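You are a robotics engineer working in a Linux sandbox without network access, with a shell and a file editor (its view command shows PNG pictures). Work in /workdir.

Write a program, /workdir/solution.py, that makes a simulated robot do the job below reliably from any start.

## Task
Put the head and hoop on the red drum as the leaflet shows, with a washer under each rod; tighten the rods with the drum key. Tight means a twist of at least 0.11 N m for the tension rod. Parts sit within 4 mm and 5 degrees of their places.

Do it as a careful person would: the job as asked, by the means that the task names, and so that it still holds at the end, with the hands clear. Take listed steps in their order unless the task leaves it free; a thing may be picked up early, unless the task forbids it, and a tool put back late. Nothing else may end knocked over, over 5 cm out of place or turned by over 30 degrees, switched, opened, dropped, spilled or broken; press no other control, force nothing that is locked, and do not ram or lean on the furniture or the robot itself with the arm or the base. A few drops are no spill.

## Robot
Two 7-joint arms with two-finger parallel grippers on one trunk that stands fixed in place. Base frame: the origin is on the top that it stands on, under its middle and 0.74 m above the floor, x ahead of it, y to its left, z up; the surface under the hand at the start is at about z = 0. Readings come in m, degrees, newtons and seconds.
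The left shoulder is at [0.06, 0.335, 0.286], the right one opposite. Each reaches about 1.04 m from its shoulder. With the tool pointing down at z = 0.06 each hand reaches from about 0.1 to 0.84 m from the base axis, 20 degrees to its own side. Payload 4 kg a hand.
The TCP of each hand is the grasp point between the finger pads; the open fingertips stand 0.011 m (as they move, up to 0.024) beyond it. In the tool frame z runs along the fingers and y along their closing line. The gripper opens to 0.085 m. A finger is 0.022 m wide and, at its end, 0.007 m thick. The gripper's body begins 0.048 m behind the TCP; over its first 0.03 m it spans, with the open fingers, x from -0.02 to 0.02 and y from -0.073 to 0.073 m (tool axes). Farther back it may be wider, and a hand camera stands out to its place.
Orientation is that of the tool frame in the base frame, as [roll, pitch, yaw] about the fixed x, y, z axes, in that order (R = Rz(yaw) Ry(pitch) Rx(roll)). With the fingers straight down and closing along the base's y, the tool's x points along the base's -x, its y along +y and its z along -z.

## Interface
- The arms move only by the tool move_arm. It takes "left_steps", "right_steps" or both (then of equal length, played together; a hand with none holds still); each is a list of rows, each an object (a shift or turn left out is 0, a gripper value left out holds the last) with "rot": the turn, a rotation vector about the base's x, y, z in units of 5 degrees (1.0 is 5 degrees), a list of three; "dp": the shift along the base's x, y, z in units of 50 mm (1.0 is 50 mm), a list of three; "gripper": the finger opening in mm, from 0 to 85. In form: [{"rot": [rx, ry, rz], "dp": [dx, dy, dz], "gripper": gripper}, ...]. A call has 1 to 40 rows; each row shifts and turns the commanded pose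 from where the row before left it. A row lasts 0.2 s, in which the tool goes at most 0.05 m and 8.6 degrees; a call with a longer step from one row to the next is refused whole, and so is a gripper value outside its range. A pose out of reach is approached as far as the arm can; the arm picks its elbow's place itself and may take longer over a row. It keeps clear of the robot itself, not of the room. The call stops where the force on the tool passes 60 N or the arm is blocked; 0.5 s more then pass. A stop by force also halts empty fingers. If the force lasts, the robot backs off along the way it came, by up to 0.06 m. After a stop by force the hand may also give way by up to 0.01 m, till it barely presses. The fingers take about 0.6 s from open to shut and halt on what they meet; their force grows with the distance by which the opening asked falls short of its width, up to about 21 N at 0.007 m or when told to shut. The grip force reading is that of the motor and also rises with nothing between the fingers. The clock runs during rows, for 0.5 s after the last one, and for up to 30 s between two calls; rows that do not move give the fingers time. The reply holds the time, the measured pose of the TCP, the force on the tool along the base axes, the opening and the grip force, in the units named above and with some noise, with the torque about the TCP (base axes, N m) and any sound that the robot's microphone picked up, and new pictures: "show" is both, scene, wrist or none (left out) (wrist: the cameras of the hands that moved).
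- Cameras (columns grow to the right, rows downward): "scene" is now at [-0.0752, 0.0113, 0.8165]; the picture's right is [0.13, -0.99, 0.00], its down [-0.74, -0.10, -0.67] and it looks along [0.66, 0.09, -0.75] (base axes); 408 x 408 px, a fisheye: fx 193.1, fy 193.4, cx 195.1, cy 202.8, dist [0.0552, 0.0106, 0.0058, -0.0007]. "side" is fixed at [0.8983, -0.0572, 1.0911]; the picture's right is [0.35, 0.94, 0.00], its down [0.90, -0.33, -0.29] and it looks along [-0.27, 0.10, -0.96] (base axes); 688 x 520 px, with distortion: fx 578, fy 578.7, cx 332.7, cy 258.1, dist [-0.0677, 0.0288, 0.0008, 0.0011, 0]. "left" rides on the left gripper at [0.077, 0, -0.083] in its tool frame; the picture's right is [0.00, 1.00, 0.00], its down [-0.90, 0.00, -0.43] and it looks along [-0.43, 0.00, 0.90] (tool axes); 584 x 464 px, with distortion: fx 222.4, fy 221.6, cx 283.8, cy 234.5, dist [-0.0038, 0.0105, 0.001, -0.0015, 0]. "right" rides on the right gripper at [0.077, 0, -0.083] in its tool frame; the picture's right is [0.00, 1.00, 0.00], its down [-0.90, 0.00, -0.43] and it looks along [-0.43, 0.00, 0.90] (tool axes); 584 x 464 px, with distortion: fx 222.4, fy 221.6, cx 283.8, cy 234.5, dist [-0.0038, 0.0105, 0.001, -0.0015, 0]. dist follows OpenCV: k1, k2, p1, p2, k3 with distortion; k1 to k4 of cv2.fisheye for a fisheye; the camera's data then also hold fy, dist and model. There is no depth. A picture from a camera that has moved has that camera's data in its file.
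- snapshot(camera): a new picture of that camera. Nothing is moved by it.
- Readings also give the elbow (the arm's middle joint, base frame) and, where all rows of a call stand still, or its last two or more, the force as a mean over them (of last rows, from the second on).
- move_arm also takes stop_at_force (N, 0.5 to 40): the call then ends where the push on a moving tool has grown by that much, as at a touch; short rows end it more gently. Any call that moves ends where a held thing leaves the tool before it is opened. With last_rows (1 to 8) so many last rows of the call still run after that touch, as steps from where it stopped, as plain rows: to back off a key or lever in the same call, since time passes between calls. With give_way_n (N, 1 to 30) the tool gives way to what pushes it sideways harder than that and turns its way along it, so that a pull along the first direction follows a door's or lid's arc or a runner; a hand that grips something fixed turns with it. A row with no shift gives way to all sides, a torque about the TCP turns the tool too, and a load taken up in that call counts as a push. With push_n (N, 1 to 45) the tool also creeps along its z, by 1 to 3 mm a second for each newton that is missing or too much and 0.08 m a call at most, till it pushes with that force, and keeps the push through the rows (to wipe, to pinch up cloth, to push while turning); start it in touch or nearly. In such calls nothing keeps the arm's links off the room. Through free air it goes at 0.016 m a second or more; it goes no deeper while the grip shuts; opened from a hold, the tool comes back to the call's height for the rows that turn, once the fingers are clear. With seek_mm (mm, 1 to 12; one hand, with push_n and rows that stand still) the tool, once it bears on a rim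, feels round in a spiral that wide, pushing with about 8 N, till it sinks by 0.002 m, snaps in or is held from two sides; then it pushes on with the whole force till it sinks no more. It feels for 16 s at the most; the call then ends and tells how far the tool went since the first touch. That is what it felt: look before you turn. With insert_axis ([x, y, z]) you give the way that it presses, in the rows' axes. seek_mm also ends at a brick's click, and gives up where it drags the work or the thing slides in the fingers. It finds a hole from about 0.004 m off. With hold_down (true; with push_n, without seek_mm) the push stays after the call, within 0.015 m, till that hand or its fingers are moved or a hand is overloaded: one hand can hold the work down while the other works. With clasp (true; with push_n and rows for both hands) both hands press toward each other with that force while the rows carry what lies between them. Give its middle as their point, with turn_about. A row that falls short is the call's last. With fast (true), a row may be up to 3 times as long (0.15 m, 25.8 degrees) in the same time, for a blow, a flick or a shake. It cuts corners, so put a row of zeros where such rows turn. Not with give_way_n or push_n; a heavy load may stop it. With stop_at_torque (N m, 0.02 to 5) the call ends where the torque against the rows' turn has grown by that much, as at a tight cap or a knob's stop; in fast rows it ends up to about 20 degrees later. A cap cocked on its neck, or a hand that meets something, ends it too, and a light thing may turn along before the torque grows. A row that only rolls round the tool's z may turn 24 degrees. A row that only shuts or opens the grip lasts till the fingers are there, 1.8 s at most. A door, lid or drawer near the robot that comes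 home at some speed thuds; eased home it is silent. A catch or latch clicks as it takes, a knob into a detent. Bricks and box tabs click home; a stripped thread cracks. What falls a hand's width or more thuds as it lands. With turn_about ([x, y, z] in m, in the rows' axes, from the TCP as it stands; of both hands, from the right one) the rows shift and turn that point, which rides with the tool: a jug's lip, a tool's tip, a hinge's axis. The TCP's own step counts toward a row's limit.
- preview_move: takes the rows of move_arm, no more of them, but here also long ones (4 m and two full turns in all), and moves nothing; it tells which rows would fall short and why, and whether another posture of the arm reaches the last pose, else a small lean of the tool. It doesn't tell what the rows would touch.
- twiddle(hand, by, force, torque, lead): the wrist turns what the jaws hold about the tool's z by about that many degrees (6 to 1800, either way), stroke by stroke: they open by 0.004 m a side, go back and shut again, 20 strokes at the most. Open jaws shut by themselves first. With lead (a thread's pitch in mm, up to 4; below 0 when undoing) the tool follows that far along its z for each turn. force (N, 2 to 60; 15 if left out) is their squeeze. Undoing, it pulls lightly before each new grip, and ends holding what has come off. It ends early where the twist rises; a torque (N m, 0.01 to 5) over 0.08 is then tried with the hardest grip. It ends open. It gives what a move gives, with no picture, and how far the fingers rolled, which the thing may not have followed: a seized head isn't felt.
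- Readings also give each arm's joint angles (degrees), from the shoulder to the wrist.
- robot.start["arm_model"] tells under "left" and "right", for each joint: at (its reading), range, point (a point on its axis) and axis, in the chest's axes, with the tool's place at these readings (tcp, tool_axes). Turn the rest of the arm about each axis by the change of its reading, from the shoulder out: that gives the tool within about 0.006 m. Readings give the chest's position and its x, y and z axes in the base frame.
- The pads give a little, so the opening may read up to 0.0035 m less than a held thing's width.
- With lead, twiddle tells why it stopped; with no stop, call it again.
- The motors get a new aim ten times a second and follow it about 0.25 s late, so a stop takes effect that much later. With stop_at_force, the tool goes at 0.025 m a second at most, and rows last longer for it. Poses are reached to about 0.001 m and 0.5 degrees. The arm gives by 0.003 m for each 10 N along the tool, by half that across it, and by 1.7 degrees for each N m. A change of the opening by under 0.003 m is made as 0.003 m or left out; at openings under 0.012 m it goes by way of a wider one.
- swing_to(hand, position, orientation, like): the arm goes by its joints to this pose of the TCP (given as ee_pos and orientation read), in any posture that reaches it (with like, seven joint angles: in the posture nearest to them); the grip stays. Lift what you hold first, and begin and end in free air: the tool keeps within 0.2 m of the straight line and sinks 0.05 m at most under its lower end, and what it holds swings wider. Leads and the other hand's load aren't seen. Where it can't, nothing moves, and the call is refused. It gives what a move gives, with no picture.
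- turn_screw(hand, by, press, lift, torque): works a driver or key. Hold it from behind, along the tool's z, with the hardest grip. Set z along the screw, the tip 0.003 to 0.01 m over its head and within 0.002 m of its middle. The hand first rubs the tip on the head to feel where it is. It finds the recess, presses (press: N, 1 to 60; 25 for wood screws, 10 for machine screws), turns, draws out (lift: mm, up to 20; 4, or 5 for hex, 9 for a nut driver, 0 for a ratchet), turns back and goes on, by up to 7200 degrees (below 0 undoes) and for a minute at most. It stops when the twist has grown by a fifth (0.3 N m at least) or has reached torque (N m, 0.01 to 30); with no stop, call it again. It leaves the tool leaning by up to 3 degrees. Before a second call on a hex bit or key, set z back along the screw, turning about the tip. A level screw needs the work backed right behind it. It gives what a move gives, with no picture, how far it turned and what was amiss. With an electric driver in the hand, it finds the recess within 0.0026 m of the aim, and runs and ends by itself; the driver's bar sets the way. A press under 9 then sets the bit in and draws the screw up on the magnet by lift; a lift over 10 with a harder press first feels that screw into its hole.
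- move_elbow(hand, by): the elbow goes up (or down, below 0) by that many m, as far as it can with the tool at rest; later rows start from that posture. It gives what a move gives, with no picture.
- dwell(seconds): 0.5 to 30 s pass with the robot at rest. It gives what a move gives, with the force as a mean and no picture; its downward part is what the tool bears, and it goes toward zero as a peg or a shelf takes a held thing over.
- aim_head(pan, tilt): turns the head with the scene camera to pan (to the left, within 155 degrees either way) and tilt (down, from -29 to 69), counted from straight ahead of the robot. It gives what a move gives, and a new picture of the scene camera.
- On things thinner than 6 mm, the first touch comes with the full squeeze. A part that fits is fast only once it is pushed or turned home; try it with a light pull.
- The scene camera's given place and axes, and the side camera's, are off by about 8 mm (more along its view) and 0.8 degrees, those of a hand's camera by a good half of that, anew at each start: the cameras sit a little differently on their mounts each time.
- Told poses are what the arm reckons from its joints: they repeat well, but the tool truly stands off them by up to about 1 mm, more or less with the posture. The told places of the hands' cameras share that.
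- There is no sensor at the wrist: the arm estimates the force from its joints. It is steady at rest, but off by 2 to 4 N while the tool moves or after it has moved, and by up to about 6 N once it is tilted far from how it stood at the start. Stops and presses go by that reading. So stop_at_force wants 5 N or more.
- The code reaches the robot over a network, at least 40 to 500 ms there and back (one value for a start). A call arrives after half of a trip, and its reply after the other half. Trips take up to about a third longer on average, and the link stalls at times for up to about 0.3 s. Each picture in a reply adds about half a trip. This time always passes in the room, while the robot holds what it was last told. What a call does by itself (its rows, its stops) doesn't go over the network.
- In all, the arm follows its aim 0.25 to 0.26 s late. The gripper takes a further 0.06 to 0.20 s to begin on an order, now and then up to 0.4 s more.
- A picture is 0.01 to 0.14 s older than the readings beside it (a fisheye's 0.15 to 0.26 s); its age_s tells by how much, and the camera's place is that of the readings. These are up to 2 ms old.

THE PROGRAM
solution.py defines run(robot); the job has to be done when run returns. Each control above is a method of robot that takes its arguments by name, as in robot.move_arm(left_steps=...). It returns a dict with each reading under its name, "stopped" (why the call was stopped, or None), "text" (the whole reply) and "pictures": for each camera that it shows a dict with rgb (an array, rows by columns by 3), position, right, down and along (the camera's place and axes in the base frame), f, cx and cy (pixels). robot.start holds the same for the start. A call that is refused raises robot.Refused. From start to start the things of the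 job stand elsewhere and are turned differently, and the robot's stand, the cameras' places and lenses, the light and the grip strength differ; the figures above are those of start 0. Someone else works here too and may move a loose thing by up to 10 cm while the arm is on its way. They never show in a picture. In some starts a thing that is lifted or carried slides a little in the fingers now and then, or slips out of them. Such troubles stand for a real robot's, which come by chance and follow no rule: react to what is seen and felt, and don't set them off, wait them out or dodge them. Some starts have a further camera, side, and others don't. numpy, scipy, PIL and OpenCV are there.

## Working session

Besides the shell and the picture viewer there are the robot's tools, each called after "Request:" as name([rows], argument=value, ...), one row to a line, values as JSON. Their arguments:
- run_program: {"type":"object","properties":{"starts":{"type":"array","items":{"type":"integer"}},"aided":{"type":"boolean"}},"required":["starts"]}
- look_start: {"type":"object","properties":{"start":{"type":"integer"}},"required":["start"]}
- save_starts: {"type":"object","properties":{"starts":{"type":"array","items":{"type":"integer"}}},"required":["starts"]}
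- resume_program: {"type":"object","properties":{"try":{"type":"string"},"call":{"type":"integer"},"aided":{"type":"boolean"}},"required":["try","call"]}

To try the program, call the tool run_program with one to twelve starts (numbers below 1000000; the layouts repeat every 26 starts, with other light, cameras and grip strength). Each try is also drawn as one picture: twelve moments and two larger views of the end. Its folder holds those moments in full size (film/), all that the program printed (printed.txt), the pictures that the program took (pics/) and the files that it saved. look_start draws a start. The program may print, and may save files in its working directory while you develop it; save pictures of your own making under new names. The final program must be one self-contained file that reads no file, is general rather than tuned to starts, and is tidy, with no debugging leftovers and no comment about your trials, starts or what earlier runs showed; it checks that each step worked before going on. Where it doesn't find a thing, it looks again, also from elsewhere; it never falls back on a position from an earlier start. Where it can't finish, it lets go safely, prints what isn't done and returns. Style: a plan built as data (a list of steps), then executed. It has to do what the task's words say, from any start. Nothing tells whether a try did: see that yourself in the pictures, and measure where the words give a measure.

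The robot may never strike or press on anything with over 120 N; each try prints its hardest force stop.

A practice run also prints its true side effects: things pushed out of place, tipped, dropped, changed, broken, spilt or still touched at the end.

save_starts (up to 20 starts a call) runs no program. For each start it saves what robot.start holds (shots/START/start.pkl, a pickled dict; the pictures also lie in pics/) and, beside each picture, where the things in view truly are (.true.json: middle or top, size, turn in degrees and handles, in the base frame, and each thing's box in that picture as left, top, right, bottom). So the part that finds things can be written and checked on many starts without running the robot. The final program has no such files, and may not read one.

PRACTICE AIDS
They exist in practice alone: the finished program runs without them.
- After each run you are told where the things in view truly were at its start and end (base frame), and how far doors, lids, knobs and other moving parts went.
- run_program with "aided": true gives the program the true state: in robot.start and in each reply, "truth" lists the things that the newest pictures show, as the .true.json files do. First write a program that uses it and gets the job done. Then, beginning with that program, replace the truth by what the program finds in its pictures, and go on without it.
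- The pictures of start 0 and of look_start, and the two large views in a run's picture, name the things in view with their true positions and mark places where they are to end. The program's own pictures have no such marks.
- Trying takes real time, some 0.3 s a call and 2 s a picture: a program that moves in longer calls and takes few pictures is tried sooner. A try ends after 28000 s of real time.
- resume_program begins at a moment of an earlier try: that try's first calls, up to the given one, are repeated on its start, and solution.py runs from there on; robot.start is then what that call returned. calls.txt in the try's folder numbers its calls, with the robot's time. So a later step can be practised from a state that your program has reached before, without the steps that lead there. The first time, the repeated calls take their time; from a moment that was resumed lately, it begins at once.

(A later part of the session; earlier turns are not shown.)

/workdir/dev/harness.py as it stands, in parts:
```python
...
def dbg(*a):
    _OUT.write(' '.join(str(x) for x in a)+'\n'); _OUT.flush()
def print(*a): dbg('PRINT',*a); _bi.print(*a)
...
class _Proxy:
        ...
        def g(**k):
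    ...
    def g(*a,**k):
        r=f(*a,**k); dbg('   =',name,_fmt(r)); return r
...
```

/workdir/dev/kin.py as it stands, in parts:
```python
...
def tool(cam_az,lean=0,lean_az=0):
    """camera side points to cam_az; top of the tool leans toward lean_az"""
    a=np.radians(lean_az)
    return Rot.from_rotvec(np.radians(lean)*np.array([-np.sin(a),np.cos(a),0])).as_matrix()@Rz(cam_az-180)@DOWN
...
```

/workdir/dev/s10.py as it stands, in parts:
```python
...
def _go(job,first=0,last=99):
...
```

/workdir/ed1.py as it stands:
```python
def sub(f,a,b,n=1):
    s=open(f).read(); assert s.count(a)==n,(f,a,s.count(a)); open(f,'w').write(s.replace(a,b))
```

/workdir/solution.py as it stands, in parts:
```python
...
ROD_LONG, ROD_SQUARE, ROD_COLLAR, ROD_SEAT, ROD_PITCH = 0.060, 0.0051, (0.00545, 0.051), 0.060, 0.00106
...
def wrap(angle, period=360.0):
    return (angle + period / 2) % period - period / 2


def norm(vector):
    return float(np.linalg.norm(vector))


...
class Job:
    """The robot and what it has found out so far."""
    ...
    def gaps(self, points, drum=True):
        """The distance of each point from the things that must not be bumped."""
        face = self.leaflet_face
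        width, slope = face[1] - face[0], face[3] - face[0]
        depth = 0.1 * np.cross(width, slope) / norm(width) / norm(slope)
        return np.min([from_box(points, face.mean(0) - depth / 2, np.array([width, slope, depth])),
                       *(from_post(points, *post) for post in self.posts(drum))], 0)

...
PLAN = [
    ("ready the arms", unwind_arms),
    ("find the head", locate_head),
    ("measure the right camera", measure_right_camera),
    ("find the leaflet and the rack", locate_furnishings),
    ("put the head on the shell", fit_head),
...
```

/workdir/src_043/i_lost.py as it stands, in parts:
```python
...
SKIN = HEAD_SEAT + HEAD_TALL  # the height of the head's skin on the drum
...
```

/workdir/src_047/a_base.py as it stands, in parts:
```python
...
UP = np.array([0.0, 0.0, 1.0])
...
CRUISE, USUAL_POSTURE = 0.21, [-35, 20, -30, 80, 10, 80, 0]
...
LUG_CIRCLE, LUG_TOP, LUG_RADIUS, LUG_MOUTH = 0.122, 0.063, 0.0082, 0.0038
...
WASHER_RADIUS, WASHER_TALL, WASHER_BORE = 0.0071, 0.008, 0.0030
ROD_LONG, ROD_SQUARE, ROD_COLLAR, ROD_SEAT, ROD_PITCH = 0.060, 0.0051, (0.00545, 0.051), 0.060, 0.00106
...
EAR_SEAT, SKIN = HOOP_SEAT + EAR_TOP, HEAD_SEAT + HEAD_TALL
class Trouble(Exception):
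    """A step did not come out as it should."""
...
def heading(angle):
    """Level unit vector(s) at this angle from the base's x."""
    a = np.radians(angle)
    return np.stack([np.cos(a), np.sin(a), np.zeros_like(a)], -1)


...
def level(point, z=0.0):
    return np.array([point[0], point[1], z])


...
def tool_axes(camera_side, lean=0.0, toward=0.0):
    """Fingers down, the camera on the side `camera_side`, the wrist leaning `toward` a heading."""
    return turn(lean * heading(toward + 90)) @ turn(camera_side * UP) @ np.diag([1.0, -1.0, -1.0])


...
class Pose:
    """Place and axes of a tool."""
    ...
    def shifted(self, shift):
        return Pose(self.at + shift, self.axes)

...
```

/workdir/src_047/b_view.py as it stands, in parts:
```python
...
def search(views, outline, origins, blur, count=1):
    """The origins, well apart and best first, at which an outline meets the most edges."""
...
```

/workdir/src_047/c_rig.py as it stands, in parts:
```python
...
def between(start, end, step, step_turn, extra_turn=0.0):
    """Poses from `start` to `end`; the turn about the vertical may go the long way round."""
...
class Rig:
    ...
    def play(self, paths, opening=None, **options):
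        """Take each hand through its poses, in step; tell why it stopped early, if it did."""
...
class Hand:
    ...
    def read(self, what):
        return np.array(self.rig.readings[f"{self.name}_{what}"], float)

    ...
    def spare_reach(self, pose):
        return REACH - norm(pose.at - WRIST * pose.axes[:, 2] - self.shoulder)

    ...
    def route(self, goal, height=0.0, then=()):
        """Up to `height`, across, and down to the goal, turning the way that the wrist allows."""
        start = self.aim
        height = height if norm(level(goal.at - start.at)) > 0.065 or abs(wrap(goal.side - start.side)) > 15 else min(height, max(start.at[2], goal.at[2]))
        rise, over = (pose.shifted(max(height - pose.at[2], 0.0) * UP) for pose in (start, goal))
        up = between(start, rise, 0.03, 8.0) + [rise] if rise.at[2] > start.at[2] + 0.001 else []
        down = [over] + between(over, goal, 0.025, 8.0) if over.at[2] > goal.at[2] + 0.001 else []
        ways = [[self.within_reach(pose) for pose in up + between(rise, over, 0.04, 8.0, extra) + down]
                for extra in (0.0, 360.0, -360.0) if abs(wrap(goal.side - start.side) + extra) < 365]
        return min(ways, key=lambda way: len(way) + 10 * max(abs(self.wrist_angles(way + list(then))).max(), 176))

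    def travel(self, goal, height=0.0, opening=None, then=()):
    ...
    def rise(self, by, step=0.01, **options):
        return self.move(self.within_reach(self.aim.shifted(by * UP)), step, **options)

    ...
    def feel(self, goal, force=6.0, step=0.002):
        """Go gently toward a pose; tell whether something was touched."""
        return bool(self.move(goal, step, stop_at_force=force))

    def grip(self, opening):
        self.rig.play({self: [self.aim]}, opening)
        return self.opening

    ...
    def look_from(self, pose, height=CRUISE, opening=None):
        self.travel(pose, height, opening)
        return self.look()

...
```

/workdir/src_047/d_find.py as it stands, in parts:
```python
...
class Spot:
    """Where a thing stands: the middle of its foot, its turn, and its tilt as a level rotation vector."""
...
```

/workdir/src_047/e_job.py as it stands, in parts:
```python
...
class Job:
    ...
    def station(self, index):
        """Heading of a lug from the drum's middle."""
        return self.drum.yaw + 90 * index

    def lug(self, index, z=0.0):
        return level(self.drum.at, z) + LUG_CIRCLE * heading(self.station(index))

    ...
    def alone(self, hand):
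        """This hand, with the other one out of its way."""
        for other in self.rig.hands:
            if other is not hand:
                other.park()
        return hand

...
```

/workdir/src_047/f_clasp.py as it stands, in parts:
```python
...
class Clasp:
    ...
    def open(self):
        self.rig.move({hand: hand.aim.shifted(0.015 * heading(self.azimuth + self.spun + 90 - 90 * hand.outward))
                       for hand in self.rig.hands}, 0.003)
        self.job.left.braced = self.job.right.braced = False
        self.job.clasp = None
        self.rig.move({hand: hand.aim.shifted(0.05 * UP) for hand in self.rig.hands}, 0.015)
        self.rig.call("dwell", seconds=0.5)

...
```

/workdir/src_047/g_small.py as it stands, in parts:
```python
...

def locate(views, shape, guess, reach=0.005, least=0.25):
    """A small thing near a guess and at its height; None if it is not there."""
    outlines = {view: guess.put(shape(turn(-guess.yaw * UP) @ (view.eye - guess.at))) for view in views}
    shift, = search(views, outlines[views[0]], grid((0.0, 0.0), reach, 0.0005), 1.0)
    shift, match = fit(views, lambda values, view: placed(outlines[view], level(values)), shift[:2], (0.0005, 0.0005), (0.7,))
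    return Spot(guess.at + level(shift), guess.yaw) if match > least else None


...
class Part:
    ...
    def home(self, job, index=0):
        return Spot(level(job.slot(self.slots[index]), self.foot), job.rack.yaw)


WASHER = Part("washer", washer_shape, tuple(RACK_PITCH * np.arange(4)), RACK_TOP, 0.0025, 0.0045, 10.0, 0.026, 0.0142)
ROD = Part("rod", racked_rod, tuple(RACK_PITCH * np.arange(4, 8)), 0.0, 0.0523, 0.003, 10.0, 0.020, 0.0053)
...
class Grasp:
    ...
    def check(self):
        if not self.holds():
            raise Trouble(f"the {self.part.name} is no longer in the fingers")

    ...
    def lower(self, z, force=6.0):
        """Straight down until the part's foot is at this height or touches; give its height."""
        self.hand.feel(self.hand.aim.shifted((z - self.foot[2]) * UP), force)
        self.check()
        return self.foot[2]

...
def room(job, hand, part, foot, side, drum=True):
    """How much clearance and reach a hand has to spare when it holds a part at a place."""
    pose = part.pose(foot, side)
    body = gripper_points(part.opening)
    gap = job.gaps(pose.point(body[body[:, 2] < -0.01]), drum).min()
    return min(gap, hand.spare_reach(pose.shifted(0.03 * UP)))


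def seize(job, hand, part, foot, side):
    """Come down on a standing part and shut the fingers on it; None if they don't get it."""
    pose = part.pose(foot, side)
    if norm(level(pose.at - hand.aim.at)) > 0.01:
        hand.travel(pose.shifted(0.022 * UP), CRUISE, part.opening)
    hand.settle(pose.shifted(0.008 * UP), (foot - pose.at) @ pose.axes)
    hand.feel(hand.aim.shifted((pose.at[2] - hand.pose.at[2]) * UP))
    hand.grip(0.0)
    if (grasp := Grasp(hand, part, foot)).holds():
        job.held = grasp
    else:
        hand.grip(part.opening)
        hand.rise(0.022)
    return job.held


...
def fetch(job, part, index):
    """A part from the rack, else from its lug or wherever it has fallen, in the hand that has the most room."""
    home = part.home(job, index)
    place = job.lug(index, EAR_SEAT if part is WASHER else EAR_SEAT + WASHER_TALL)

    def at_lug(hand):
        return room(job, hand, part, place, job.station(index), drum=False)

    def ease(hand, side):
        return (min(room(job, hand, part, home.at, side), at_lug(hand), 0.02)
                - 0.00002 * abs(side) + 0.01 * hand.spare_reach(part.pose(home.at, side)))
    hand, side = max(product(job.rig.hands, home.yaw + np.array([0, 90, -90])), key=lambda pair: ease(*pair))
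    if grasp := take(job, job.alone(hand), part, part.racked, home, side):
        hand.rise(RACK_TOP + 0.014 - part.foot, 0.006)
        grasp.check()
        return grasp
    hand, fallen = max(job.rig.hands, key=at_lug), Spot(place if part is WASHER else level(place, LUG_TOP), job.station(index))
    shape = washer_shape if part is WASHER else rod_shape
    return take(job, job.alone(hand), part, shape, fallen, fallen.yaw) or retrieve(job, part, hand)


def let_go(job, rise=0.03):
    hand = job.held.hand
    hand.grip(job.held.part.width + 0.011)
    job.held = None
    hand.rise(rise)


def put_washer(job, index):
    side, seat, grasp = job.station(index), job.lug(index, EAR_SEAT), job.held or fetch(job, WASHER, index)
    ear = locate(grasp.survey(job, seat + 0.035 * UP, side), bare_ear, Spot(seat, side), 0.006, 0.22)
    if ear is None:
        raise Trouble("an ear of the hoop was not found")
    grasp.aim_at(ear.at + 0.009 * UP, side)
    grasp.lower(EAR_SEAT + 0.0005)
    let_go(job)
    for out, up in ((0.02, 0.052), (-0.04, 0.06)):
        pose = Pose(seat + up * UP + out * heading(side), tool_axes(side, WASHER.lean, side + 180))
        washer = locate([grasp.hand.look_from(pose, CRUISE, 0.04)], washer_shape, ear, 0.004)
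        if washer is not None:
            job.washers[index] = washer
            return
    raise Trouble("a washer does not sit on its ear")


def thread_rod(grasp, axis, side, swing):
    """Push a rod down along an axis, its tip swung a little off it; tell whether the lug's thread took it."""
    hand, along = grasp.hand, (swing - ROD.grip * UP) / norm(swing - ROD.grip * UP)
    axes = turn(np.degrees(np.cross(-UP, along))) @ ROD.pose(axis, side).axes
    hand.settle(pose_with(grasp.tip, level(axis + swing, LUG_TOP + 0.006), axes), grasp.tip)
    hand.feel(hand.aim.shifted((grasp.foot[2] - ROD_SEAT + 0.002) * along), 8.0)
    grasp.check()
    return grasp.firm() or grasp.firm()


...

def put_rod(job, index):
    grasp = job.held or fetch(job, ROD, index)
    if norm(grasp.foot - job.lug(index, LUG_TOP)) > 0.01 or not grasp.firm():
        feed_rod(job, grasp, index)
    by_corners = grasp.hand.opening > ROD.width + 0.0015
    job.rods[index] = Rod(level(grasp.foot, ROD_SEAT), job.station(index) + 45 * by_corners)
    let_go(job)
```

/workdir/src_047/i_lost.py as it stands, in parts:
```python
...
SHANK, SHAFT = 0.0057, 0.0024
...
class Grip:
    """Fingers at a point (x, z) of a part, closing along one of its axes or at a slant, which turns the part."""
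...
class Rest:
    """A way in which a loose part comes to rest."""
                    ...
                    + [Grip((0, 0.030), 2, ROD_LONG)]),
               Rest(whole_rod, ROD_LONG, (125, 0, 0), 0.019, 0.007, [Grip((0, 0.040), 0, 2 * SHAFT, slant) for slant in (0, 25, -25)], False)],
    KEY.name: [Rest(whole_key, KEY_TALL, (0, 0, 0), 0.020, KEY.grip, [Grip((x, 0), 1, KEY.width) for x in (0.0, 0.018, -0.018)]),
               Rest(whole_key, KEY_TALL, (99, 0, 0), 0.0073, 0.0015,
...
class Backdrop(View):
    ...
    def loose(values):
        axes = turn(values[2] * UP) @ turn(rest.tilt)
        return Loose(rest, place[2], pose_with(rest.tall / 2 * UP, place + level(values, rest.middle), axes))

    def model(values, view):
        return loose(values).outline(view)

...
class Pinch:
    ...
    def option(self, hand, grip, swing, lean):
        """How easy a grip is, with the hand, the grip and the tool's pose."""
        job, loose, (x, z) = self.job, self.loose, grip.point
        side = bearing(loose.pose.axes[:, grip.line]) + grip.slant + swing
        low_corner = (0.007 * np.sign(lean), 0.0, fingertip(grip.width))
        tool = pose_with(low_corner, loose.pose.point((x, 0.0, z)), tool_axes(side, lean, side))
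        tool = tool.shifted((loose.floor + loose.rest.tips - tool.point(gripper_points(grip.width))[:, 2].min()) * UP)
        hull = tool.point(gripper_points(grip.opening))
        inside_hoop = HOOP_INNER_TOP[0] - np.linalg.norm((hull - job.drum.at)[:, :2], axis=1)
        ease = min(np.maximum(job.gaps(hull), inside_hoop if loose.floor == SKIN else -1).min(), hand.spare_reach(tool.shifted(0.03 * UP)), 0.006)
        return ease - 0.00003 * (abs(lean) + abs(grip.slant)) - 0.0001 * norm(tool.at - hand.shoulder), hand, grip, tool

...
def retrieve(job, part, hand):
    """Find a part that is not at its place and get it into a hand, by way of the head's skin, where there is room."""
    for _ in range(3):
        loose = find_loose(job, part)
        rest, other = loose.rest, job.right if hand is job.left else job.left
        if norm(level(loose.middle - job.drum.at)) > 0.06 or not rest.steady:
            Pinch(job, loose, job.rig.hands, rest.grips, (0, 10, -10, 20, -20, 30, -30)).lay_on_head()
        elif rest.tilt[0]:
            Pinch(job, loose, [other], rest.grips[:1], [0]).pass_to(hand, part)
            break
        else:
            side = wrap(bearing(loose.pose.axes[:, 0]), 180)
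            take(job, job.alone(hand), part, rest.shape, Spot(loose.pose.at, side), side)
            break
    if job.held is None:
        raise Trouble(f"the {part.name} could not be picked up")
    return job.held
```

View /tmp/w.png

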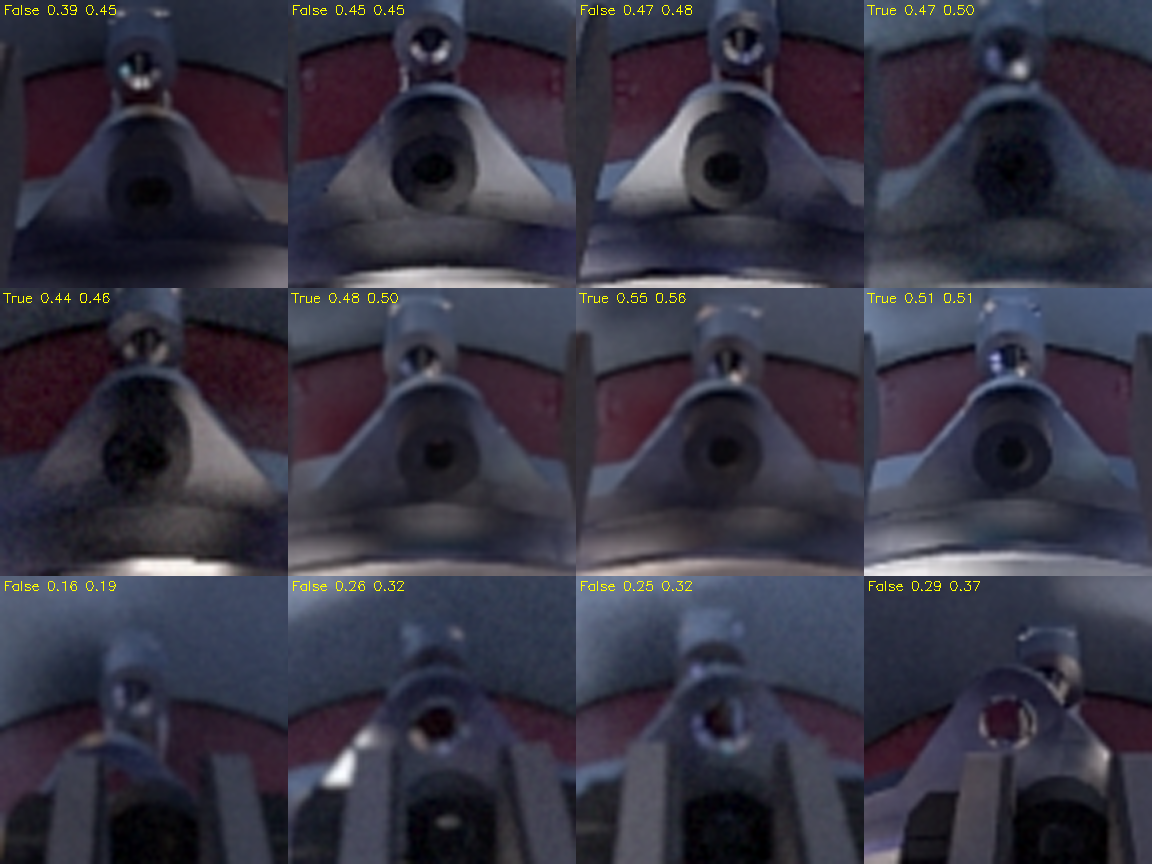

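```bash
cd /workdir && python3 - <<'E'
from ed1 import sub
f='src/g_small.py'
sub(f,'''def locate(views, shape, guess, reach=0.005, least=0.25):
    """A small thing near a guess and at its height; None if it is not there."""
    outlines =''','''def best_place(views, shape, guess, reach):
    """Where near a guess, and at its height, a small thing's outline fits best; and the match."""
    outlines =''')
sub(f,'''    return Spot(guess.at + level(shift), guess.yaw) if match > least else None
''','''    return Spot(guess.at + level(shift), guess.yaw), match


def locate(views, shape, guess, reach=0.005, least=0.25):
    """A small thing near a guess; None if it is not there."""
    found, match = best_place(views, shape, guess, reach)
    return found if match > least else None
''')
sub(f,'''def seize(job, hand, part, foot, side):''','''def room_at_lug(job, hand, part, index):
    foot = job.lug(index, EAR_SEAT if part is WASHER else EAR_SEAT + WASHER_TALL)
    return room(job, hand, part, foot, job.station(index), drum=False)


def hand_for_lug(job, part, index):
    return max(job.rig.hands, key=lambda hand: room_at_lug(job, hand, part, index))


def seize(job, hand, part, foot, side):''')
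sub(f,'''    place = job.lug(index, EAR_SEAT if part is WASHER else EAR_SEAT + WASHER_TALL)

    def at_lug(hand):
        return room(job, hand, part, place, job.station(index), drum=False)

    def ease(hand, side):
        return (min(room(job, hand, part, home.at, side), at_lug(hand), 0.02)''','''
    def ease(hand, side):
        return (min(room(job, hand, part, home.at, side), room_at_lug(job, hand, part, index), 0.02)''')
sub(f,'''    hand, fallen = max(job.rig.hands, key=at_lug), Spot(place if part is WASHER else level(place, LUG_TOP), job.station(index))
    shape = washer_shape if part is WASHER else rod_shape
''','''    shape, z = (washer_shape, EAR_SEAT) if part is WASHER else (rod_shape, LUG_TOP)
    hand, fallen = hand_for_lug(job, part, index), Spot(job.lug(index, z), job.station(index))
''')
sub(f,'''def put_washer(job, index):''','''def washer_sits(job, hand, index):
    """Whether a washer is on its ear. A dark bare ear looks much like one, so in doubt the fingers feel for it."""
    ear = Spot(job.lug(index, EAR_SEAT), job.station(index))
    pose = Pose(ear.at + 0.052 * UP + 0.02 * heading(ear.yaw), tool_axes(ear.yaw, WASHER.lean, ear.yaw + 180))
    views = [job.alone(hand).look_from(pose, CRUISE, 0.04)]
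    (washer, covered), (_, bare) = (best_place(views, shape, ear, 0.006) for shape in (washer_on_ear, bare_ear))
    if covered < max(bare - 0.02, 0.40):
        if seize(job, hand, WASHER, washer.at, ear.yaw) is None:
            return False
        let_go(job)
    job.washers[index] = washer
    return True


def put_washer(job, index):''')
sub(f,'''    for out, up in ((0.02, 0.052), (-0.04, 0.06)):
        pose = Pose(seat + up * UP + out * heading(side), tool_axes(side, WASHER.lean, side + 180))
        washer = locate([grasp.hand.look_from(pose, CRUISE, 0.04)], washer_shape, ear, 0.004)
        if washer is not None:
            job.washers[index] = washer
            return
    raise Trouble("a washer does not sit on its ear")
''','''    if not washer_sits(job, grasp.hand, index):
        raise Trouble("a washer does not sit on its ear")
''')
sub(f,'''    hand.feel(hand.aim.shifted((grasp.foot[2] - ROD_SEAT + 0.002) * along), 8.0)
    grasp.check()
''','''    hand.prod(hand.aim.shifted((grasp.foot[2] - ROD_SEAT + 0.002) * along), 8.0, -0.002 * along)
    grasp.check()
''')
sub(f,'''def put_rod(job, index):
    grasp = job.held or fetch(job, ROD, index)
''','''def put_rod(job, index):
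    """Put a rod in, after seeing to it that its washer is still there."""
    if job.held is None and not washer_sits(job, hand_for_lug(job, ROD, index), index) or job.held and job.held.part is WASHER:
        put_washer(job, index)
    grasp = job.held or fetch(job, ROD, index)
''')
sub('src/c_rig.py','''    def grip(self, opening):''','''    def prod(self, goal, force, back):
        """Feel toward a pose and ease off at once, so that a tip does not rattle on what it meets."""
        way = between(self.aim, goal, 0.002, 8.0) + [goal, goal.shifted(back)]
        self.rig.play({self: way}, stop_at_force=force, last_rows=1)

    def grip(self, opening):''')
E
grep -n "def put_rod" -A12 src/g_small.py; grep -n "limits" src/*.py; sed -n '/^def hand_for_lug/,/^def seize/p' src/g_small.py
```

```text
296:def put_rod(job, index):
297-    """Put a rod in, after seeing to it that its washer is still there."""
298-    if job.held is None and not washer_sits(job, hand_for_lug(job, ROD, index), index) or job.held and job.held.part is WASHER:
299-        put_washer(job, index)
300-    grasp = job.held or fetch(job, ROD, index)
301-    if norm(grasp.foot - job.lug(index, LUG_TOP)) > 0.01 or not grasp.firm():
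302-        feed_rod(job, grasp, index)
303-    by_corners = grasp.hand.opening > ROD.width + 0.0015
304-    job.rods[index] = Rod(level(grasp.foot, ROD_SEAT), job.station(index) + 45 * by_corners)
305-    let_go(job)
src/c_rig.py:96:        self.zero, self.limits = np.array(model["at"]), np.array(model["range"])[:, 1]
def hand_for_lug(job, part, index):
    return max(job.rig.hands, key=lambda hand: room_at_lug(job, hand, part, index))


def seize(job, hand, part, foot, side):
```

```bash
cd /workdir && python3 - <<'E'
from ed1 import sub
sub('src/g_small.py','''    if job.held is None and not washer_sits(job, hand_for_lug(job, ROD, index), index) or job.held and job.held.part is WASHER:
        put_washer(job, index)
''','''    if job.held is None:
        bare = not washer_sits(job, hand_for_lug(job, ROD, index), index)
    else:
        bare = job.held.part is WASHER
    if bare:
        put_washer(job, index)
''')
sub('src/c_rig.py','''        self.zero, self.limits = np.array(model["at"]), np.array(model["range"])[:, 1]
''','''        self.zero = np.array(model["at"])
''')
sub('src/c_rig.py','''        height = height if norm(level(goal.at - start.at)) > 0.065 or abs(wrap(goal.side - start.side)) > 15 else min(height, max(start.at[2], goal.at[2]))
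''','''        if norm(level(goal.at - start.at)) <= 0.065 and abs(wrap(goal.side - start.side)) <= 15:
            height = min(height, max(start.at[2], goal.at[2]))
''')
sub('src/i_lost.py','''               Rest(whole_rod, ROD_LONG, (125, 0, 0), 0.019, 0.007, [Grip((0, 0.040), 0, 2 * SHAFT, slant) for slant in (0, 25, -25)], False)],''','''               Rest(whole_rod, ROD_LONG, (125, 0, 0), 0.019, 0.007,
                    [Grip((0, 0.040), 0, 2 * SHAFT, slant) for slant in (0, 25, -25)], False)],''')
sub('src/i_lost.py','''        ease = min(np.maximum(job.gaps(hull), inside_hoop if loose.floor == SKIN else -1).min(), hand.spare_reach(tool.shifted(0.03 * UP)), 0.006)
''','''        gap = np.maximum(job.gaps(hull), inside_hoop if loose.floor == SKIN else -1).min()
        ease = min(gap, hand.spare_reach(tool.shifted(0.03 * UP)), 0.006)
''')
E
cat > dev/s17.py <<'E'
_bp0=best_place; _LAST=[]; _DOUBT=[False]
def best_place(views,shape,guess,reach):
    r,m=_bp0(views,shape,guess,reach); _LAST.append(m)
    if _DOUBT[0] and shape is washer_on_ear: m=0.0
    return r,m
_ws0=washer_sits
def washer_sits(job,hand,index):
    del _LAST[:]; _DOUBT[0]=_TAG[0]=='put_rod' and index==2 and len(job.rods)==2
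    try: r=_ws0(job,hand,index)
    finally: d=_DOUBT[0]; _DOUBT[0]=False
    T=[t['centre'] for t in (_TRUTH[0] or []) if t['name']=='sleeved washer' and norm(np.array(t['centre'])-job.lug(index,0.097))<0.008]
    dbg('SITS',_TAG[0],index,hand.name,r,bool(T),f'{_LAST[0]:.2f} {_LAST[1]:.2f}','forced' if d else ''); return r
def _probe(job,k): washer_sits(job,hand_for_lug(job,ROD,k),k)
def _remove(job,k):
    if int(abs(job.drum.yaw)*10)%3: return
    hand=job.alone(hand_for_lug(job,WASHER,k)); g=seize(job,hand,WASHER,job.washers[k].at,job.station(k)); hand.rise(0.03)
    hand.travel(g.pose(level(job.drum.at,SKIN+0.03)+0.03*heading(job.station(k)),job.station(k)),CRUISE); g.lower(SKIN+0.005); let_go(job); dbg('REMOVED',k)
PLAN[11:11]=[('remove',_remove,1)]
PLAN[7:7]=[(f'probe {k}',_probe,k) for k in range(4)]
def run(robot):
    _MOST[0]=1200; _LONGEST[0]=4500
    robot=_ROBOT[0]=_Proxy(robot); _go(Job(robot),0,19)
E
./mk.sh dev/harness.py dev/s10.py dev/s17.py && python3 -c "
import runpy,os; os.chdir('/tmp'); g=runpy.run_path('/workdir/solution.py'); print([p[0] for p in g['PLAN'][:21]])"; rm -f /tmp/ears.pkl; df -h /workdir | tail -1
```

```text
['ready the arms', 'find the head', 'measure the right camera', 'find the leaflet and the rack', 'put the head on the shell', 'measure the left camera', 'put the hoop on the head', 'probe 0', 'probe 1', 'probe 2', 'probe 3', 'put washer 1 on its ear', 'put washer 2 on its ear', 'put washer 3 on its ear', 'put washer 4 on its ear', 'remove', 'put rod 1 into its lug', 'put rod 2 into its lug', 'put rod 3 into its lug', 'put rod 4 into its lug', 'run rod 1 down']
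/dev/vda        252G   11G   71G  13% /
```

Request:
run_program(starts=[74,75,76,77,78,79,80,81], aided=true)

```text
start 74: the program ran to its end; ended at 670 s after 343 calls; force stops 0; side effects: none; picture: runs/060_start74/film.png
truly, at the start (base frame, m): drum shell middle [0.513, 0.019, 0.05], turned -66.0 degrees; drum head middle [0.56, -0.295, 0.069], turned 90.0 degrees; drum hoop middle [0.514, 0.329, 0.015], turned -89.0 degrees; sleeved washer middle [0.694, -0.17, 0.033], turned 90.0 degrees; sleeved washer middle [0.694, -0.132, 0.033], turned 90.0 degrees; sleeved washer middle [0.694, -0.094, 0.033], turned 90.0 degrees; sleeved washer middle [0.694, -0.056, 0.033], turned 90.0 degrees; tension rod middle [0.694, -0.018, 0.03], turned 90.0 degrees; tension rod middle [0.694, 0.02, 0.03], turned 90.0 degrees; tension rod middle [0.694, 0.058, 0.03], turned 90.0 degrees; tension rod middle [0.694, 0.096, 0.03], turned 90.0 degrees; leaflet middle [0.243, -0.026, 0.133], turned 94.0 degrees; drum key middle [0.694, 0.145, 0.05], turned -180.0 degrees; yellow patch plug middle [0.276, 0.508, 0.008], turned -90.0 degrees; yellow patch lead middle [0.415, 0.532, 0.004]; yellow patch plug middle [0.276, 0.556, 0.008], turned -90.0 degrees
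truly, at the end (base frame, m): drum shell middle [0.512, 0.02, 0.05], turned -66.0 degrees; drum head middle [0.512, 0.02, 0.093], turned 91.0 degrees; drum hoop middle [0.512, 0.02, 0.098], turned -66.0 degrees; sleeved washer middle [0.556, 0.134, 0.097], turned 157.0 degrees; sleeved washer middle [0.398, 0.063, 0.097], turned -111.0 degrees; sleeved washer middle [0.469, -0.094, 0.097], turned -21.0 degrees; sleeved washer middle [0.626, -0.024, 0.097], turned -20.0 degrees; tension rod middle [0.556, 0.134, 0.09], turned 159.0 degrees; tension rod middle [0.398, 0.063, 0.09], turned -111.0 degrees; tension rod middle [0.469, -0.094, 0.09], turned -21.0 degrees; tension rod middle [0.626, -0.024, 0.09], turned 69.0 degrees; drum key middle [0.694, 0.145, 0.05], turned -180.0 degrees; microphone barrel middle [0.34, -0.63, 0.052], turned -90.0 degrees; leaflet middle [0.243, -0.026, 0.133], turned 94.0 degrees; microphone body middle [0.37, -0.73, 0.024], turned -90.0 degrees
put rod 4 into its lug: a part slipped from the fingers

start 75: the program ran to its end; ended at 897 s after 509 calls; force stops 0; side effects: none; picture: runs/060_start75/film.png
truly, at the start (base frame, m): drum shell middle [0.504, 0.034, 0.05], turned -155.0 degrees; drum head middle [0.56, -0.295, 0.069], turned 90.0 degrees; drum hoop middle [0.59, 0.356, 0.015], turned 173.0 degrees; sleeved washer middle [0.694, -0.17, 0.033], turned 90.0 degrees; sleeved washer middle [0.694, -0.132, 0.033], turned 90.0 degrees; sleeved washer middle [0.694, -0.094, 0.033], turned 90.0 degrees; sleeved washer middle [0.694, -0.056, 0.033], turned 90.0 degrees; tension rod middle [0.694, -0.018, 0.03], turned 90.0 degrees; tension rod middle [0.694, 0.02, 0.03], turned 90.0 degrees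; tension rod middle [0.694, 0.058, 0.03], turned 90.0 degrees; tension rod middle [0.694, 0.096, 0.03], turned 90.0 degrees; leaflet middle [0.203, -0.022, 0.133], turned 85.0 degrees; drum key middle [0.694, 0.145, 0.05], turned -180.0 degrees
truly, at the end (base frame, m): drum shell middle [0.498, 0.031, 0.05], turned -155.0 degrees; drum head middle [0.498, 0.031, 0.093], turned 90.0 degrees; drum hoop middle [0.497, 0.031, 0.098], turned -155.0 degrees; sleeved washer middle [0.539, 0.146, 0.097], turned 160.0 degrees; sleeved washer middle [0.383, 0.072, 0.097], turned -65.0 degrees; sleeved washer middle [0.456, -0.084, 0.097], turned -20.0 degrees; sleeved washer middle [0.613, -0.011, 0.097], turned -20.0 degrees; tension rod middle [0.539, 0.146, 0.09], turned 160.0 degrees; tension rod middle [0.383, 0.072, 0.09], turned -110.0 degrees; tension rod middle [0.457, -0.084, 0.09], turned -20.0 degrees; tension rod middle [0.613, -0.01, 0.09], turned 71.0 degrees; drum key middle [0.694, 0.145, 0.05], turned -180.0 degrees; microphone barrel middle [0.34, -0.63, 0.052], turned -90.0 degrees; leaflet middle [0.203, -0.022, 0.133], turned 85.0 degrees; microphone body middle [0.37, -0.73, 0.024], turned -90.0 degrees
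put rod 3 into its lug: a rod does not go into its lug

start 76: the program ran to its end; ended at 797 s after 461 calls; force stops 0; side effects: none; picture: runs/060_start76/film.png
truly, at the start (base frame, m): drum shell middle [0.459, 0.026, 0.05], turned -141.0 degrees; drum head middle [0.51, -0.295, 0.069], turned 90.0 degrees; drum hoop middle [0.512, 0.316, 0.015], turned 12.0 degrees; sleeved washer middle [0.644, -0.17, 0.033], turned 90.0 degrees; sleeved washer middle [0.644, -0.132, 0.033], turned 90.0 degrees; sleeved washer middle [0.644, -0.094, 0.033], turned 90.0 degrees; sleeved washer middle [0.644, -0.056, 0.033], turned 90.0 degrees; tension rod middle [0.644, -0.018, 0.03], turned 90.0 degrees; tension rod middle [0.644, 0.02, 0.03], turned 90.0 degrees; tension rod middle [0.644, 0.058, 0.03], turned 90.0 degrees; tension rod middle [0.644, 0.096, 0.03], turned 90.0 degrees; drum key middle [0.644, 0.145, 0.05], turned -180.0 degrees; leaflet middle [0.177, 0.013, 0.133], turned 86.0 degrees; yellow patch lead middle [0.365, 0.532, 0.004]
truly, at the end (base frame, m): drum shell middle [0.458, 0.024, 0.05], turned -141.0 degrees; drum head middle [0.458, 0.024, 0.093], turned 90.0 degrees; drum hoop middle [0.458, 0.024, 0.098], turned 39.0 degrees; sleeved washer middle [0.471, 0.145, 0.097], turned 174.0 degrees; sleeved washer middle [0.334, 0.037, 0.099], turned 135.0 degrees; sleeved washer middle [0.445, -0.097, 0.097], turned 79.0 degrees; sleeved washer middle [0.579, 0.012, 0.097], turned -6.0 degrees; tension rod middle [0.471, 0.146, 0.09], turned 174.0 degrees; tension rod middle [0.339, 0.037, 0.087], turned -169.0 degrees; tension rod middle [0.445, -0.097, 0.09], turned -5.0 degrees; tension rod middle [0.579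, 0.011, 0.09], turned 84.0 degrees; drum key middle [0.644, 0.145, 0.05], turned -180.0 degrees; microphone barrel middle [0.29, -0.63, 0.052], turned -90.0 degrees; leaflet middle [0.177, 0.013, 0.133], turned 86.0 degrees; microphone body middle [0.32, -0.73, 0.024], turned -90.0 degrees
put rod 1 into its lug: a part slipped from the fingers

start 77: the program ran to its end; ended at 1095 s after 602 calls; force stops 0; side effects: none; picture: runs/060_start77/film.png
truly, at the start (base frame, m): drum shell middle [0.54, -0.041, 0.05], turned -85.0 degrees; drum head middle [0.56, -0.295, 0.069], turned 90.0 degrees; drum hoop middle [0.593, 0.308, 0.015], turned -1.0 degrees; sleeved washer middle [0.694, -0.17, 0.033], turned 90.0 degrees; sleeved washer middle [0.694, -0.132, 0.033], turned 90.0 degrees; sleeved washer middle [0.694, -0.094, 0.033], turned 90.0 degrees; sleeved washer middle [0.694, -0.056, 0.033], turned 90.0 degrees; tension rod middle [0.694, -0.018, 0.03], turned 90.0 degrees; tension rod middle [0.694, 0.02, 0.03], turned 90.0 degrees; tension rod middle [0.694, 0.058, 0.03], turned 90.0 degrees; tension rod middle [0.694, 0.096, 0.03], turned 90.0 degrees; leaflet middle [0.284, 0.096, 0.133], turned 80.0 degrees; drum key middle [0.694, 0.145, 0.05], turned -180.0 degrees; yellow patch plug middle [0.276, 0.508, 0.008], turned -90.0 degrees; yellow patch lead middle [0.415, 0.532, 0.004]
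truly, at the end (base frame, m): drum shell middle [0.525, -0.039, 0.05], turned -87.0 degrees; drum head middle [0.525, -0.039, 0.093], turned 89.0 degrees; drum hoop middle [0.525, -0.038, 0.098], turned 3.0 degrees; sleeved washer middle [0.607, 0.052, 0.097], turned -132.0 degrees; sleeved washer middle [0.434, 0.043, 0.097], turned 3.0 degrees; sleeved washer middle [0.417, -0.133, 0.006], turned 89.0 degrees; sleeved washer middle [0.658, -0.093, 0.006], turned 15.0 degrees; tension rod middle [0.606, 0.051, 0.09], turned 138.0 degrees; tension rod middle [0.434, 0.042, 0.09], turned -131.0 degrees; tension rod middle [0.473, -0.179, 0.004], turned 32.0 degrees; tension rod middle [0.694, 0.096, 0.03], turned 90.0 degrees; yellow patch lead middle [0.415, 0.532, 0.004]; microphone barrel middle [0.34, -0.63, 0.052], turned -90.0 degrees; yellow patch plug middle [0.276, 0.508, 0.008], turned -90.0 degrees; yellow patch plug middle [0.276, 0.556, 0.008], turned -90.0 degrees; green patch lead middle [0.415, 0.625, 0.004]
put rod 3 into its lug: a part slipped from the fingers
put rod 3 into its lug: the rod did not go in
put rod 3 into its lug: a part slipped from the fingers
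put rod 3 into its lug: the washer was not found
Not done: put rod 3 into its lug; put rod 4 into its lug; run rod 1 down; run rod 2 down; run rod 3 down; run rod 4 down; tighten rod 4; tighten rod 2; tighten rod 1; tighten rod 3; put the key back; move the hands clear

start 78: the program ran to its end; ended at 893 s after 514 calls; force stops 0; side effects: none; picture: runs/060_start78/film.png
truly, at the start (base frame, m): drum shell middle [0.511, -0.05, 0.05], turned 80.0 degrees; drum head middle [0.56, -0.295, 0.069], turned 90.0 degrees; drum hoop middle [0.556, 0.313, 0.015], turned -84.0 degrees; sleeved washer middle [0.694, -0.17, 0.033], turned 90.0 degrees; sleeved washer middle [0.694, -0.132, 0.033], turned 90.0 degrees; sleeved washer middle [0.694, -0.094, 0.033], turned 90.0 degrees; sleeved washer middle [0.694, -0.056, 0.033], turned 90.0 degrees; tension rod middle [0.694, 0.02, 0.03], turned 90.0 degrees; tension rod middle [0.694, 0.058, 0.03], turned 90.0 degrees; tension rod middle [0.694, 0.096, 0.03], turned 90.0 degrees; leaflet middle [0.224, 0.027, 0.133], turned 100.0 degrees; drum key middle [0.694, 0.145, 0.05], turned -180.0 degrees
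truly, at the end (base frame, m): drum shell middle [0.51, -0.051, 0.05], turned 80.0 degrees; drum head middle [0.51, -0.051, 0.093], turned 75.0 degrees; drum hoop middle [0.51, -0.051, 0.098], turned -100.0 degrees; sleeved washer middle [0.61, 0.019, 0.097], turned 125.0 degrees; sleeved washer middle [0.44, 0.049, 0.097], turned -102.0 degrees; sleeved washer middle [0.41, -0.12, 0.097], turned -55.0 degrees; sleeved washer middle [0.58, -0.15, 0.097], turned 32.0 degrees; tension rod middle [0.41, -0.121, 0.09], turned -55.0 degrees; tension rod middle [0.58, -0.151, 0.09], turned 35.0 degrees; microphone barrel middle [0.34, -0.63, 0.052], turned -90.0 degrees; drum key middle [0.694, 0.145, 0.05], turned -180.0 degrees; leaflet middle [0.224, 0.027, 0.133], turned 100.0 degrees; microphone body middle [0.37, -0.73, 0.024], turned -90.0 degrees
put rod 3 into its lug: a rod does not go into its lug

start 79: the program ran to its end; ended at 700 s after 365 calls; force stops 0; side effects: none; picture: runs/060_start79/film.png
truly, at the start (base frame, m): drum shell middle [0.506, 0.005, 0.05], turned 104.0 degrees; drum head middle [0.56, -0.295, 0.069], turned 90.0 degrees; drum hoop middle [0.568, 0.319, 0.015], turned 94.0 degrees; sleeved washer middle [0.694, -0.17, 0.033], turned 90.0 degrees; sleeved washer middle [0.694, -0.132, 0.033], turned 90.0 degrees; sleeved washer middle [0.694, -0.094, 0.033], turned 90.0 degrees; sleeved washer middle [0.694, -0.056, 0.033], turned 90.0 degrees; tension rod middle [0.694, -0.018, 0.03], turned 90.0 degrees; tension rod middle [0.694, 0.02, 0.03], turned 90.0 degrees; tension rod middle [0.694, 0.058, 0.03], turned 90.0 degrees; tension rod middle [0.694, 0.096, 0.03], turned 90.0 degrees; leaflet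 middle [0.209, 0.021, 0.133], turned 84.0 degrees; drum key middle [0.694, 0.145, 0.05], turned -180.0 degrees
truly, at the end (base frame, m): drum shell middle [0.505, 0.005, 0.05], turned 105.0 degrees; drum head middle [0.504, 0.005, 0.093], turned 91.0 degrees; drum hoop middle [0.504, 0.005, 0.098], turned 105.0 degrees; sleeved washer middle [0.566, 0.111, 0.097], turned 151.0 degrees; sleeved washer middle [0.399, 0.067, 0.097], turned -120.0 degrees; sleeved washer middle [0.443, -0.1, 0.097], turned -30.0 degrees; sleeved washer middle [0.61, -0.056, 0.097], turned -31.0 degrees; tension rod middle [0.566, 0.11, 0.09], turned 150.0 degrees; tension rod middle [0.399, 0.067, 0.09], turned -121.0 degrees; tension rod middle [0.443, -0.1, 0.09], turned -30.0 degrees; tension rod middle [0.61, -0.056, 0.09], turned 59.0 degrees; drum key middle [0.694, 0.145, 0.05], turned -180.0 degrees; microphone barrel middle [0.34, -0.63, 0.052], turned -90.0 degrees; leaflet middle [0.209, 0.021, 0.133], turned 84.0 degrees; microphone body middle [0.37, -0.73, 0.024], turned -90.0 degrees

start 80: the program ran to its end; ended at 788 s after 455 calls; force stops 0; side effects: none; picture: runs/060_start80/film.png
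truly, at the start (base frame, m): drum shell middle [0.515, -0.062, 0.05], turned -4.0 degrees; drum head middle [0.56, -0.295, 0.069], turned 90.0 degrees; drum hoop middle [0.538, 0.319, 0.015], turned 178.0 degrees; sleeved washer middle [0.694, -0.17, 0.033], turned 90.0 degrees; sleeved washer middle [0.694, -0.132, 0.033], turned 90.0 degrees; sleeved washer middle [0.694, -0.094, 0.033], turned 90.0 degrees; sleeved washer middle [0.694, -0.056, 0.033], turned 90.0 degrees; tension rod middle [0.694, -0.018, 0.03], turned 90.0 degrees; tension rod middle [0.694, 0.02, 0.03], turned 90.0 degrees; tension rod middle [0.694, 0.058, 0.03], turned 90.0 degrees; tension rod middle [0.694, 0.096, 0.03], turned 90.0 degrees; drum key middle [0.694, 0.145, 0.05], turned -180.0 degrees; leaflet middle [0.277, 0.101, 0.133], turned 88.0 degrees; yellow patch lead middle [0.415, 0.532, 0.004]; yellow patch plug middle [0.276, 0.508, 0.008], turned -90.0 degrees
truly, at the end (base frame, m): drum shell middle [0.515, -0.062, 0.05], turned -4.0 degrees; drum head middle [0.514, -0.061, 0.093], turned 74.0 degrees; drum hoop middle [0.514, -0.062, 0.098], turned 176.0 degrees; sleeved washer middle [0.606, 0.019, 0.097], turned 131.0 degrees; sleeved washer middle [0.434, 0.03, 0.097], turned 41.0 degrees; sleeved washer middle [0.423, -0.142, 0.097], turned -33.0 degrees; sleeved washer middle [0.595, -0.154, 0.097], turned 41.0 degrees; tension rod middle [0.606, 0.019, 0.09], turned 131.0 degrees; tension rod middle [0.434, 0.03, 0.09], turned -139.0 degrees; tension rod middle [0.423, -0.142, 0.09], turned -49.0 degrees; tension rod middle [0.595, -0.153, 0.09], turned 41.0 degrees; microphone barrel middle [0.34, -0.63, 0.052], turned -90.0 degrees; drum key middle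 [0.694, 0.145, 0.05], turned -180.0 degrees; leaflet middle [0.277, 0.101, 0.133], turned 88.0 degrees; microphone body middle [0.37, -0.73, 0.024], turned -90.0 degrees

start 81: the program ran to its end; ended at 839 s after 462 calls; force stops 0; side effects: none; picture: runs/060_start81/film.png
truly, at the start (base frame, m): drum shell middle [0.504, -0.006, 0.05], turned -119.0 degrees; drum head middle [0.56, -0.295, 0.069], turned 90.0 degrees; drum hoop middle [0.506, 0.3, 0.015], turned 21.0 degrees; sleeved washer middle [0.694, -0.17, 0.033], turned 90.0 degrees; sleeved washer middle [0.694, -0.132, 0.033], turned 90.0 degrees; sleeved washer middle [0.694, -0.094, 0.033], turned 90.0 degrees; sleeved washer middle [0.694, -0.056, 0.033], turned 90.0 degrees; tension rod middle [0.694, -0.018, 0.03], turned 90.0 degrees; tension rod middle [0.694, 0.02, 0.03], turned 90.0 degrees; tension rod middle [0.694, 0.058, 0.03], turned 90.0 degrees; tension rod middle [0.694, 0.096, 0.03], turned 90.0 degrees; microphone barrel middle [0.34, -0.63, 0.052], turned -90.0 degrees; microphone body middle [0.37, -0.73, 0.024], turned -90.0 degrees; drum key middle [0.694, 0.145, 0.05], turned -180.0 degrees; leaflet middle [0.199, -0.042, 0.133], turned 97.0 degrees; shock washer middle [0.26, -0.74, 0.007], turned -90.0 degrees
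truly, at the end (base frame, m): drum shell middle [0.505, -0.005, 0.05], turned -118.0 degrees; drum head middle [0.505, -0.005, 0.093], turned 93.0 degrees; drum hoop middle [0.505, -0.004, 0.098], turned 62.0 degrees; sleeved washer middle [0.621, 0.031, 0.097], turned 106.0 degrees; sleeved washer middle [0.469, 0.112, 0.097], turned -163.0 degrees; sleeved washer middle [0.388, -0.041, 0.097], turned -74.0 degrees; sleeved washer middle [0.54, -0.121, 0.097], turned -126.0 degrees; tension rod middle [0.388, -0.041, 0.09], turned -73.0 degrees; tension rod middle [0.54, -0.121, 0.09], turned 17.0 degrees; drum key middle [0.694, 0.145, 0.05], turned -180.0 degrees; microphone barrel middle [0.34, -0.63, 0.052], turned -90.0 degrees; leaflet middle [0.199, -0.042, 0.133], turned 97.0 degrees; microphone body middle [0.37, -0.73, 0.024], turned -90.0 degrees
```

```bash
cd /workdir && python3 - <<'E'
import glob,re
for f in sorted(glob.glob('runs/060_start*/out.txt')):
    L=open(f).read().split('\n'); print('==',f.split('/')[1])
    print(' bare',*[' '.join(l.split()[4:8]).replace('False','F').replace('True','T')+';' for l in L if l.startswith('SITS _probe')])
    print(' put ',*[' '.join(l.split()[4:9]).replace('False','F').replace('True','T')+';' for l in L if l.startswith('SITS put')])
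    s=''
    for l in L:
        if l.startswith('STEP') and 'put rod' in l: s+='\n   rod'+l.split()[4]+':'
        if l.startswith('FIRM'): s+=' f'+l.split()[1]
        if l.startswith('THREAD'): s+=' '+('OK' if ' True ' in l else 'x')+re.search(r' z([\d.]+)',l).group(1)
        if l.startswith('REMOVED'): s+=' REMOVED'
        if l.startswith('PRINT'): s+=' <'+l.split(':')[-1][:22]+'>'
    print(s[:900])
E
```

```text
== 060_start74
 bare F F 0.29 0.73; F F 0.30 0.68; F F 0.21 0.66; F F 0.25 0.70;
 put  T T 0.48 0.46; T T 0.48 0.42; T T 0.49 0.39; T T 0.52 0.47; T T 0.54 0.45; T T 0.55 0.45; T T 0.52 0.44 forced; T T 0.52 0.42; T T 0.49 0.42;

   rod1: f0.1 OK60.4
   rod2: f0.2 OK59.8
   rod3: f0.3 OK60.7
   rod4: < a part slipped from t> f0.5 OK60.3
== 060_start75
 bare F F 0.24 0.70; F F 0.28 0.72; F F 0.28 0.70; F F 0.19 0.61;
 put  T T 0.54 0.44; T T 0.52 0.39; T T 0.56 0.45; T T 0.57 0.43; T T 0.44 0.43; T T 0.40 0.43; T T 0.58 0.44 forced; T T 0.40 0.40;

   rod1: f0.2 OK60.9
   rod2: f0.8 f1.1 x59.7 f3.6 f3.8 x61.1 f0.2 OK59.4
   rod3: f1.2 f1.1 x59.9 f2.9 f3.4 x61.4 f3.2 f2.9 x60.8 f2.2 f1.1 x60.1 f3.2 f3.2 x60.3 f1.1 f0.7 x60.7 < a rod does not go int> f1.5 f1.0 x59.1 f1.1 f2.3 x60.9 f1.8 f0.9 x59.6 f0.2 OK59.3
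   rod4: f0.2 OK59.5
== 060_start76
 bare F F 0.26 0.72; F F 0.26 0.72; F F 0.25 0.67; F F 0.29 0.77;
 put  T T 0.54 0.44; T T 0.50 0.38; T T 0.57 0.44; T T 0.51 0.40; T T 0.53 0.43; T T 0.54 0.43; F F 0.28 0.74; T T 0.51 0.43; T T 0.52 0.37 forced; T T 0.56 0.42;
 REMOVED
   rod1: < a part slipped from t> f0.1 OK60.4
   rod2: f3.9 f3.7 x63.0 f0.8 f2.3 x59.1 f0.6 OK59.9
   rod3: f3.2 f3.1 x61.9 f3.5 f3.7 x61.8 f0.1 OK59.6
   rod4: f0.6 OK60.6
== 060_start77
 bare F F 0.30 0.78; F F 0.22 0.71; F F 0.21 0.70; F F 0.30 0.67;
 put  T T 0.54 0.42; T T 0.53 0.46; T T 0.45 0.48; T T 0.50 0.50; T T 0.54 0.45; F F 0.21 0.70; T T 0.56 0.40; T T 0.21 0.43 forced; T T 0.35 0.40 forced; F F 0.28 0.76 forced;
 REMOVED
   rod1: f4.2 f3.9 x60.4 f4.9 f4.7 x64.6 f2.1 f0.1 OK61.0
   rod2: f0.8 f1.3 x60.6 f2.3 f2.6 x61.2 f0.4 OK58.9
   rod3: < a part slipped from t> < the rod did not go in> < a part slipped from t> < the washer was not fo> < put rod 3 into its lu>
== 060_start78
 bare F F 0.31 0.79; F F 0.25 0.71; F F 0.29 0.74; F F 0.27 0.69;
 put  T T 0.61 0.44; T T 0.59 0.49; T T 0.56 0.42; T T 0.55 0.48; T T 0.63 0.44; F F 0.27 0.76; T T 0.61 0.47; T T 0.57 0.47 forced; T T 0.58 0.52;
 REMOVED
   rod1: f0.1 OK59.4
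   rod2: f0.1 OK59.6
   rod3: f1.1 f1.2 x59.4 f3.3 f2.8 x62.0 f3.1 f3.7 x63.9 f1.2 f0.9 x59.9 f2.7 f2.5 x63.6 f2.0 f1.0 x59.3 < a rod does not go int> f4.3 f4.4 x62.9 f2.4 f1.9 x61.4 f2.0 f1.6 x58.7 f0.5 OK58.8
   rod4: f0.0 OK59.7
== 060_start79
 bare F F 0.28 0.75; F F 0.27 0.66; F F 0.27 0.71; F F 0.25 0.66;
 put  T T 0.51 0.44; T T 0.53 0.47; T T 0.52 0.46; T T 0.41 0.38; T T 0.50 0.39; T T 0.55 0.50; T T 0.55 0.39 forced; T T 0.51 0.40;

   rod1: f0.1 OK59.6
   rod2: f0.1 OK59.6
   rod3: f0.9 f0.9 x59.7 f0.6 OK59.8
   rod4: f0.1 OK59.6
== 060_start80
 bare F F 0.28 0.75; F F 0.27 0.73; F F 0.25 0.72; F F 0.27 0.72;
 put  T T 0.57 0.47; T T 0.56 0.41; T T 0.58 0.44; T T 0.48 0.48; T T 0.53 0.41; F F 0.29 0.73; T T 0.45 0.35; T T 0.53 0.39 forced; T T 0.49 0.50;
 REMOVED
   rod1: f0.1 OK59.7
   rod2: f0.9 f1.1 x60.5 f0.1 OK59.4
   rod3: f0.2 OK60.0
   rod4: f0.1 OK59.8
== 060_start81
 bare F F 0.27 0.69; F F 0.25 0.73; F F 0.28 0.72; F F 0.26 0.66;
 put  T T 0.49 0.40; T T 0.55 0.45; T T 0.57 0.47; T T 0.52 0.41; T T 0.48 0.35; F F 0.25 0.72; T T 0.56 0.49; T T 0.62 0.43 forced; T T 0.50 0.37;
 REMOVED
   rod1: f0.1 OK59.3
   rod2: f1.6 f0.7 x60.4 f0.6 OK59.7
   rod3: f1.4 f0.9 x60.8 f0.3 OK60.3
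   rod4: f1.0 f0.9 x59.7 f2.6 f1.8 x61.7 f2.2 f2.4 x61.5 f1.0 f1.0 x59.9 f2.0 f2.1 x61.4 f0.2 OK59.8
```

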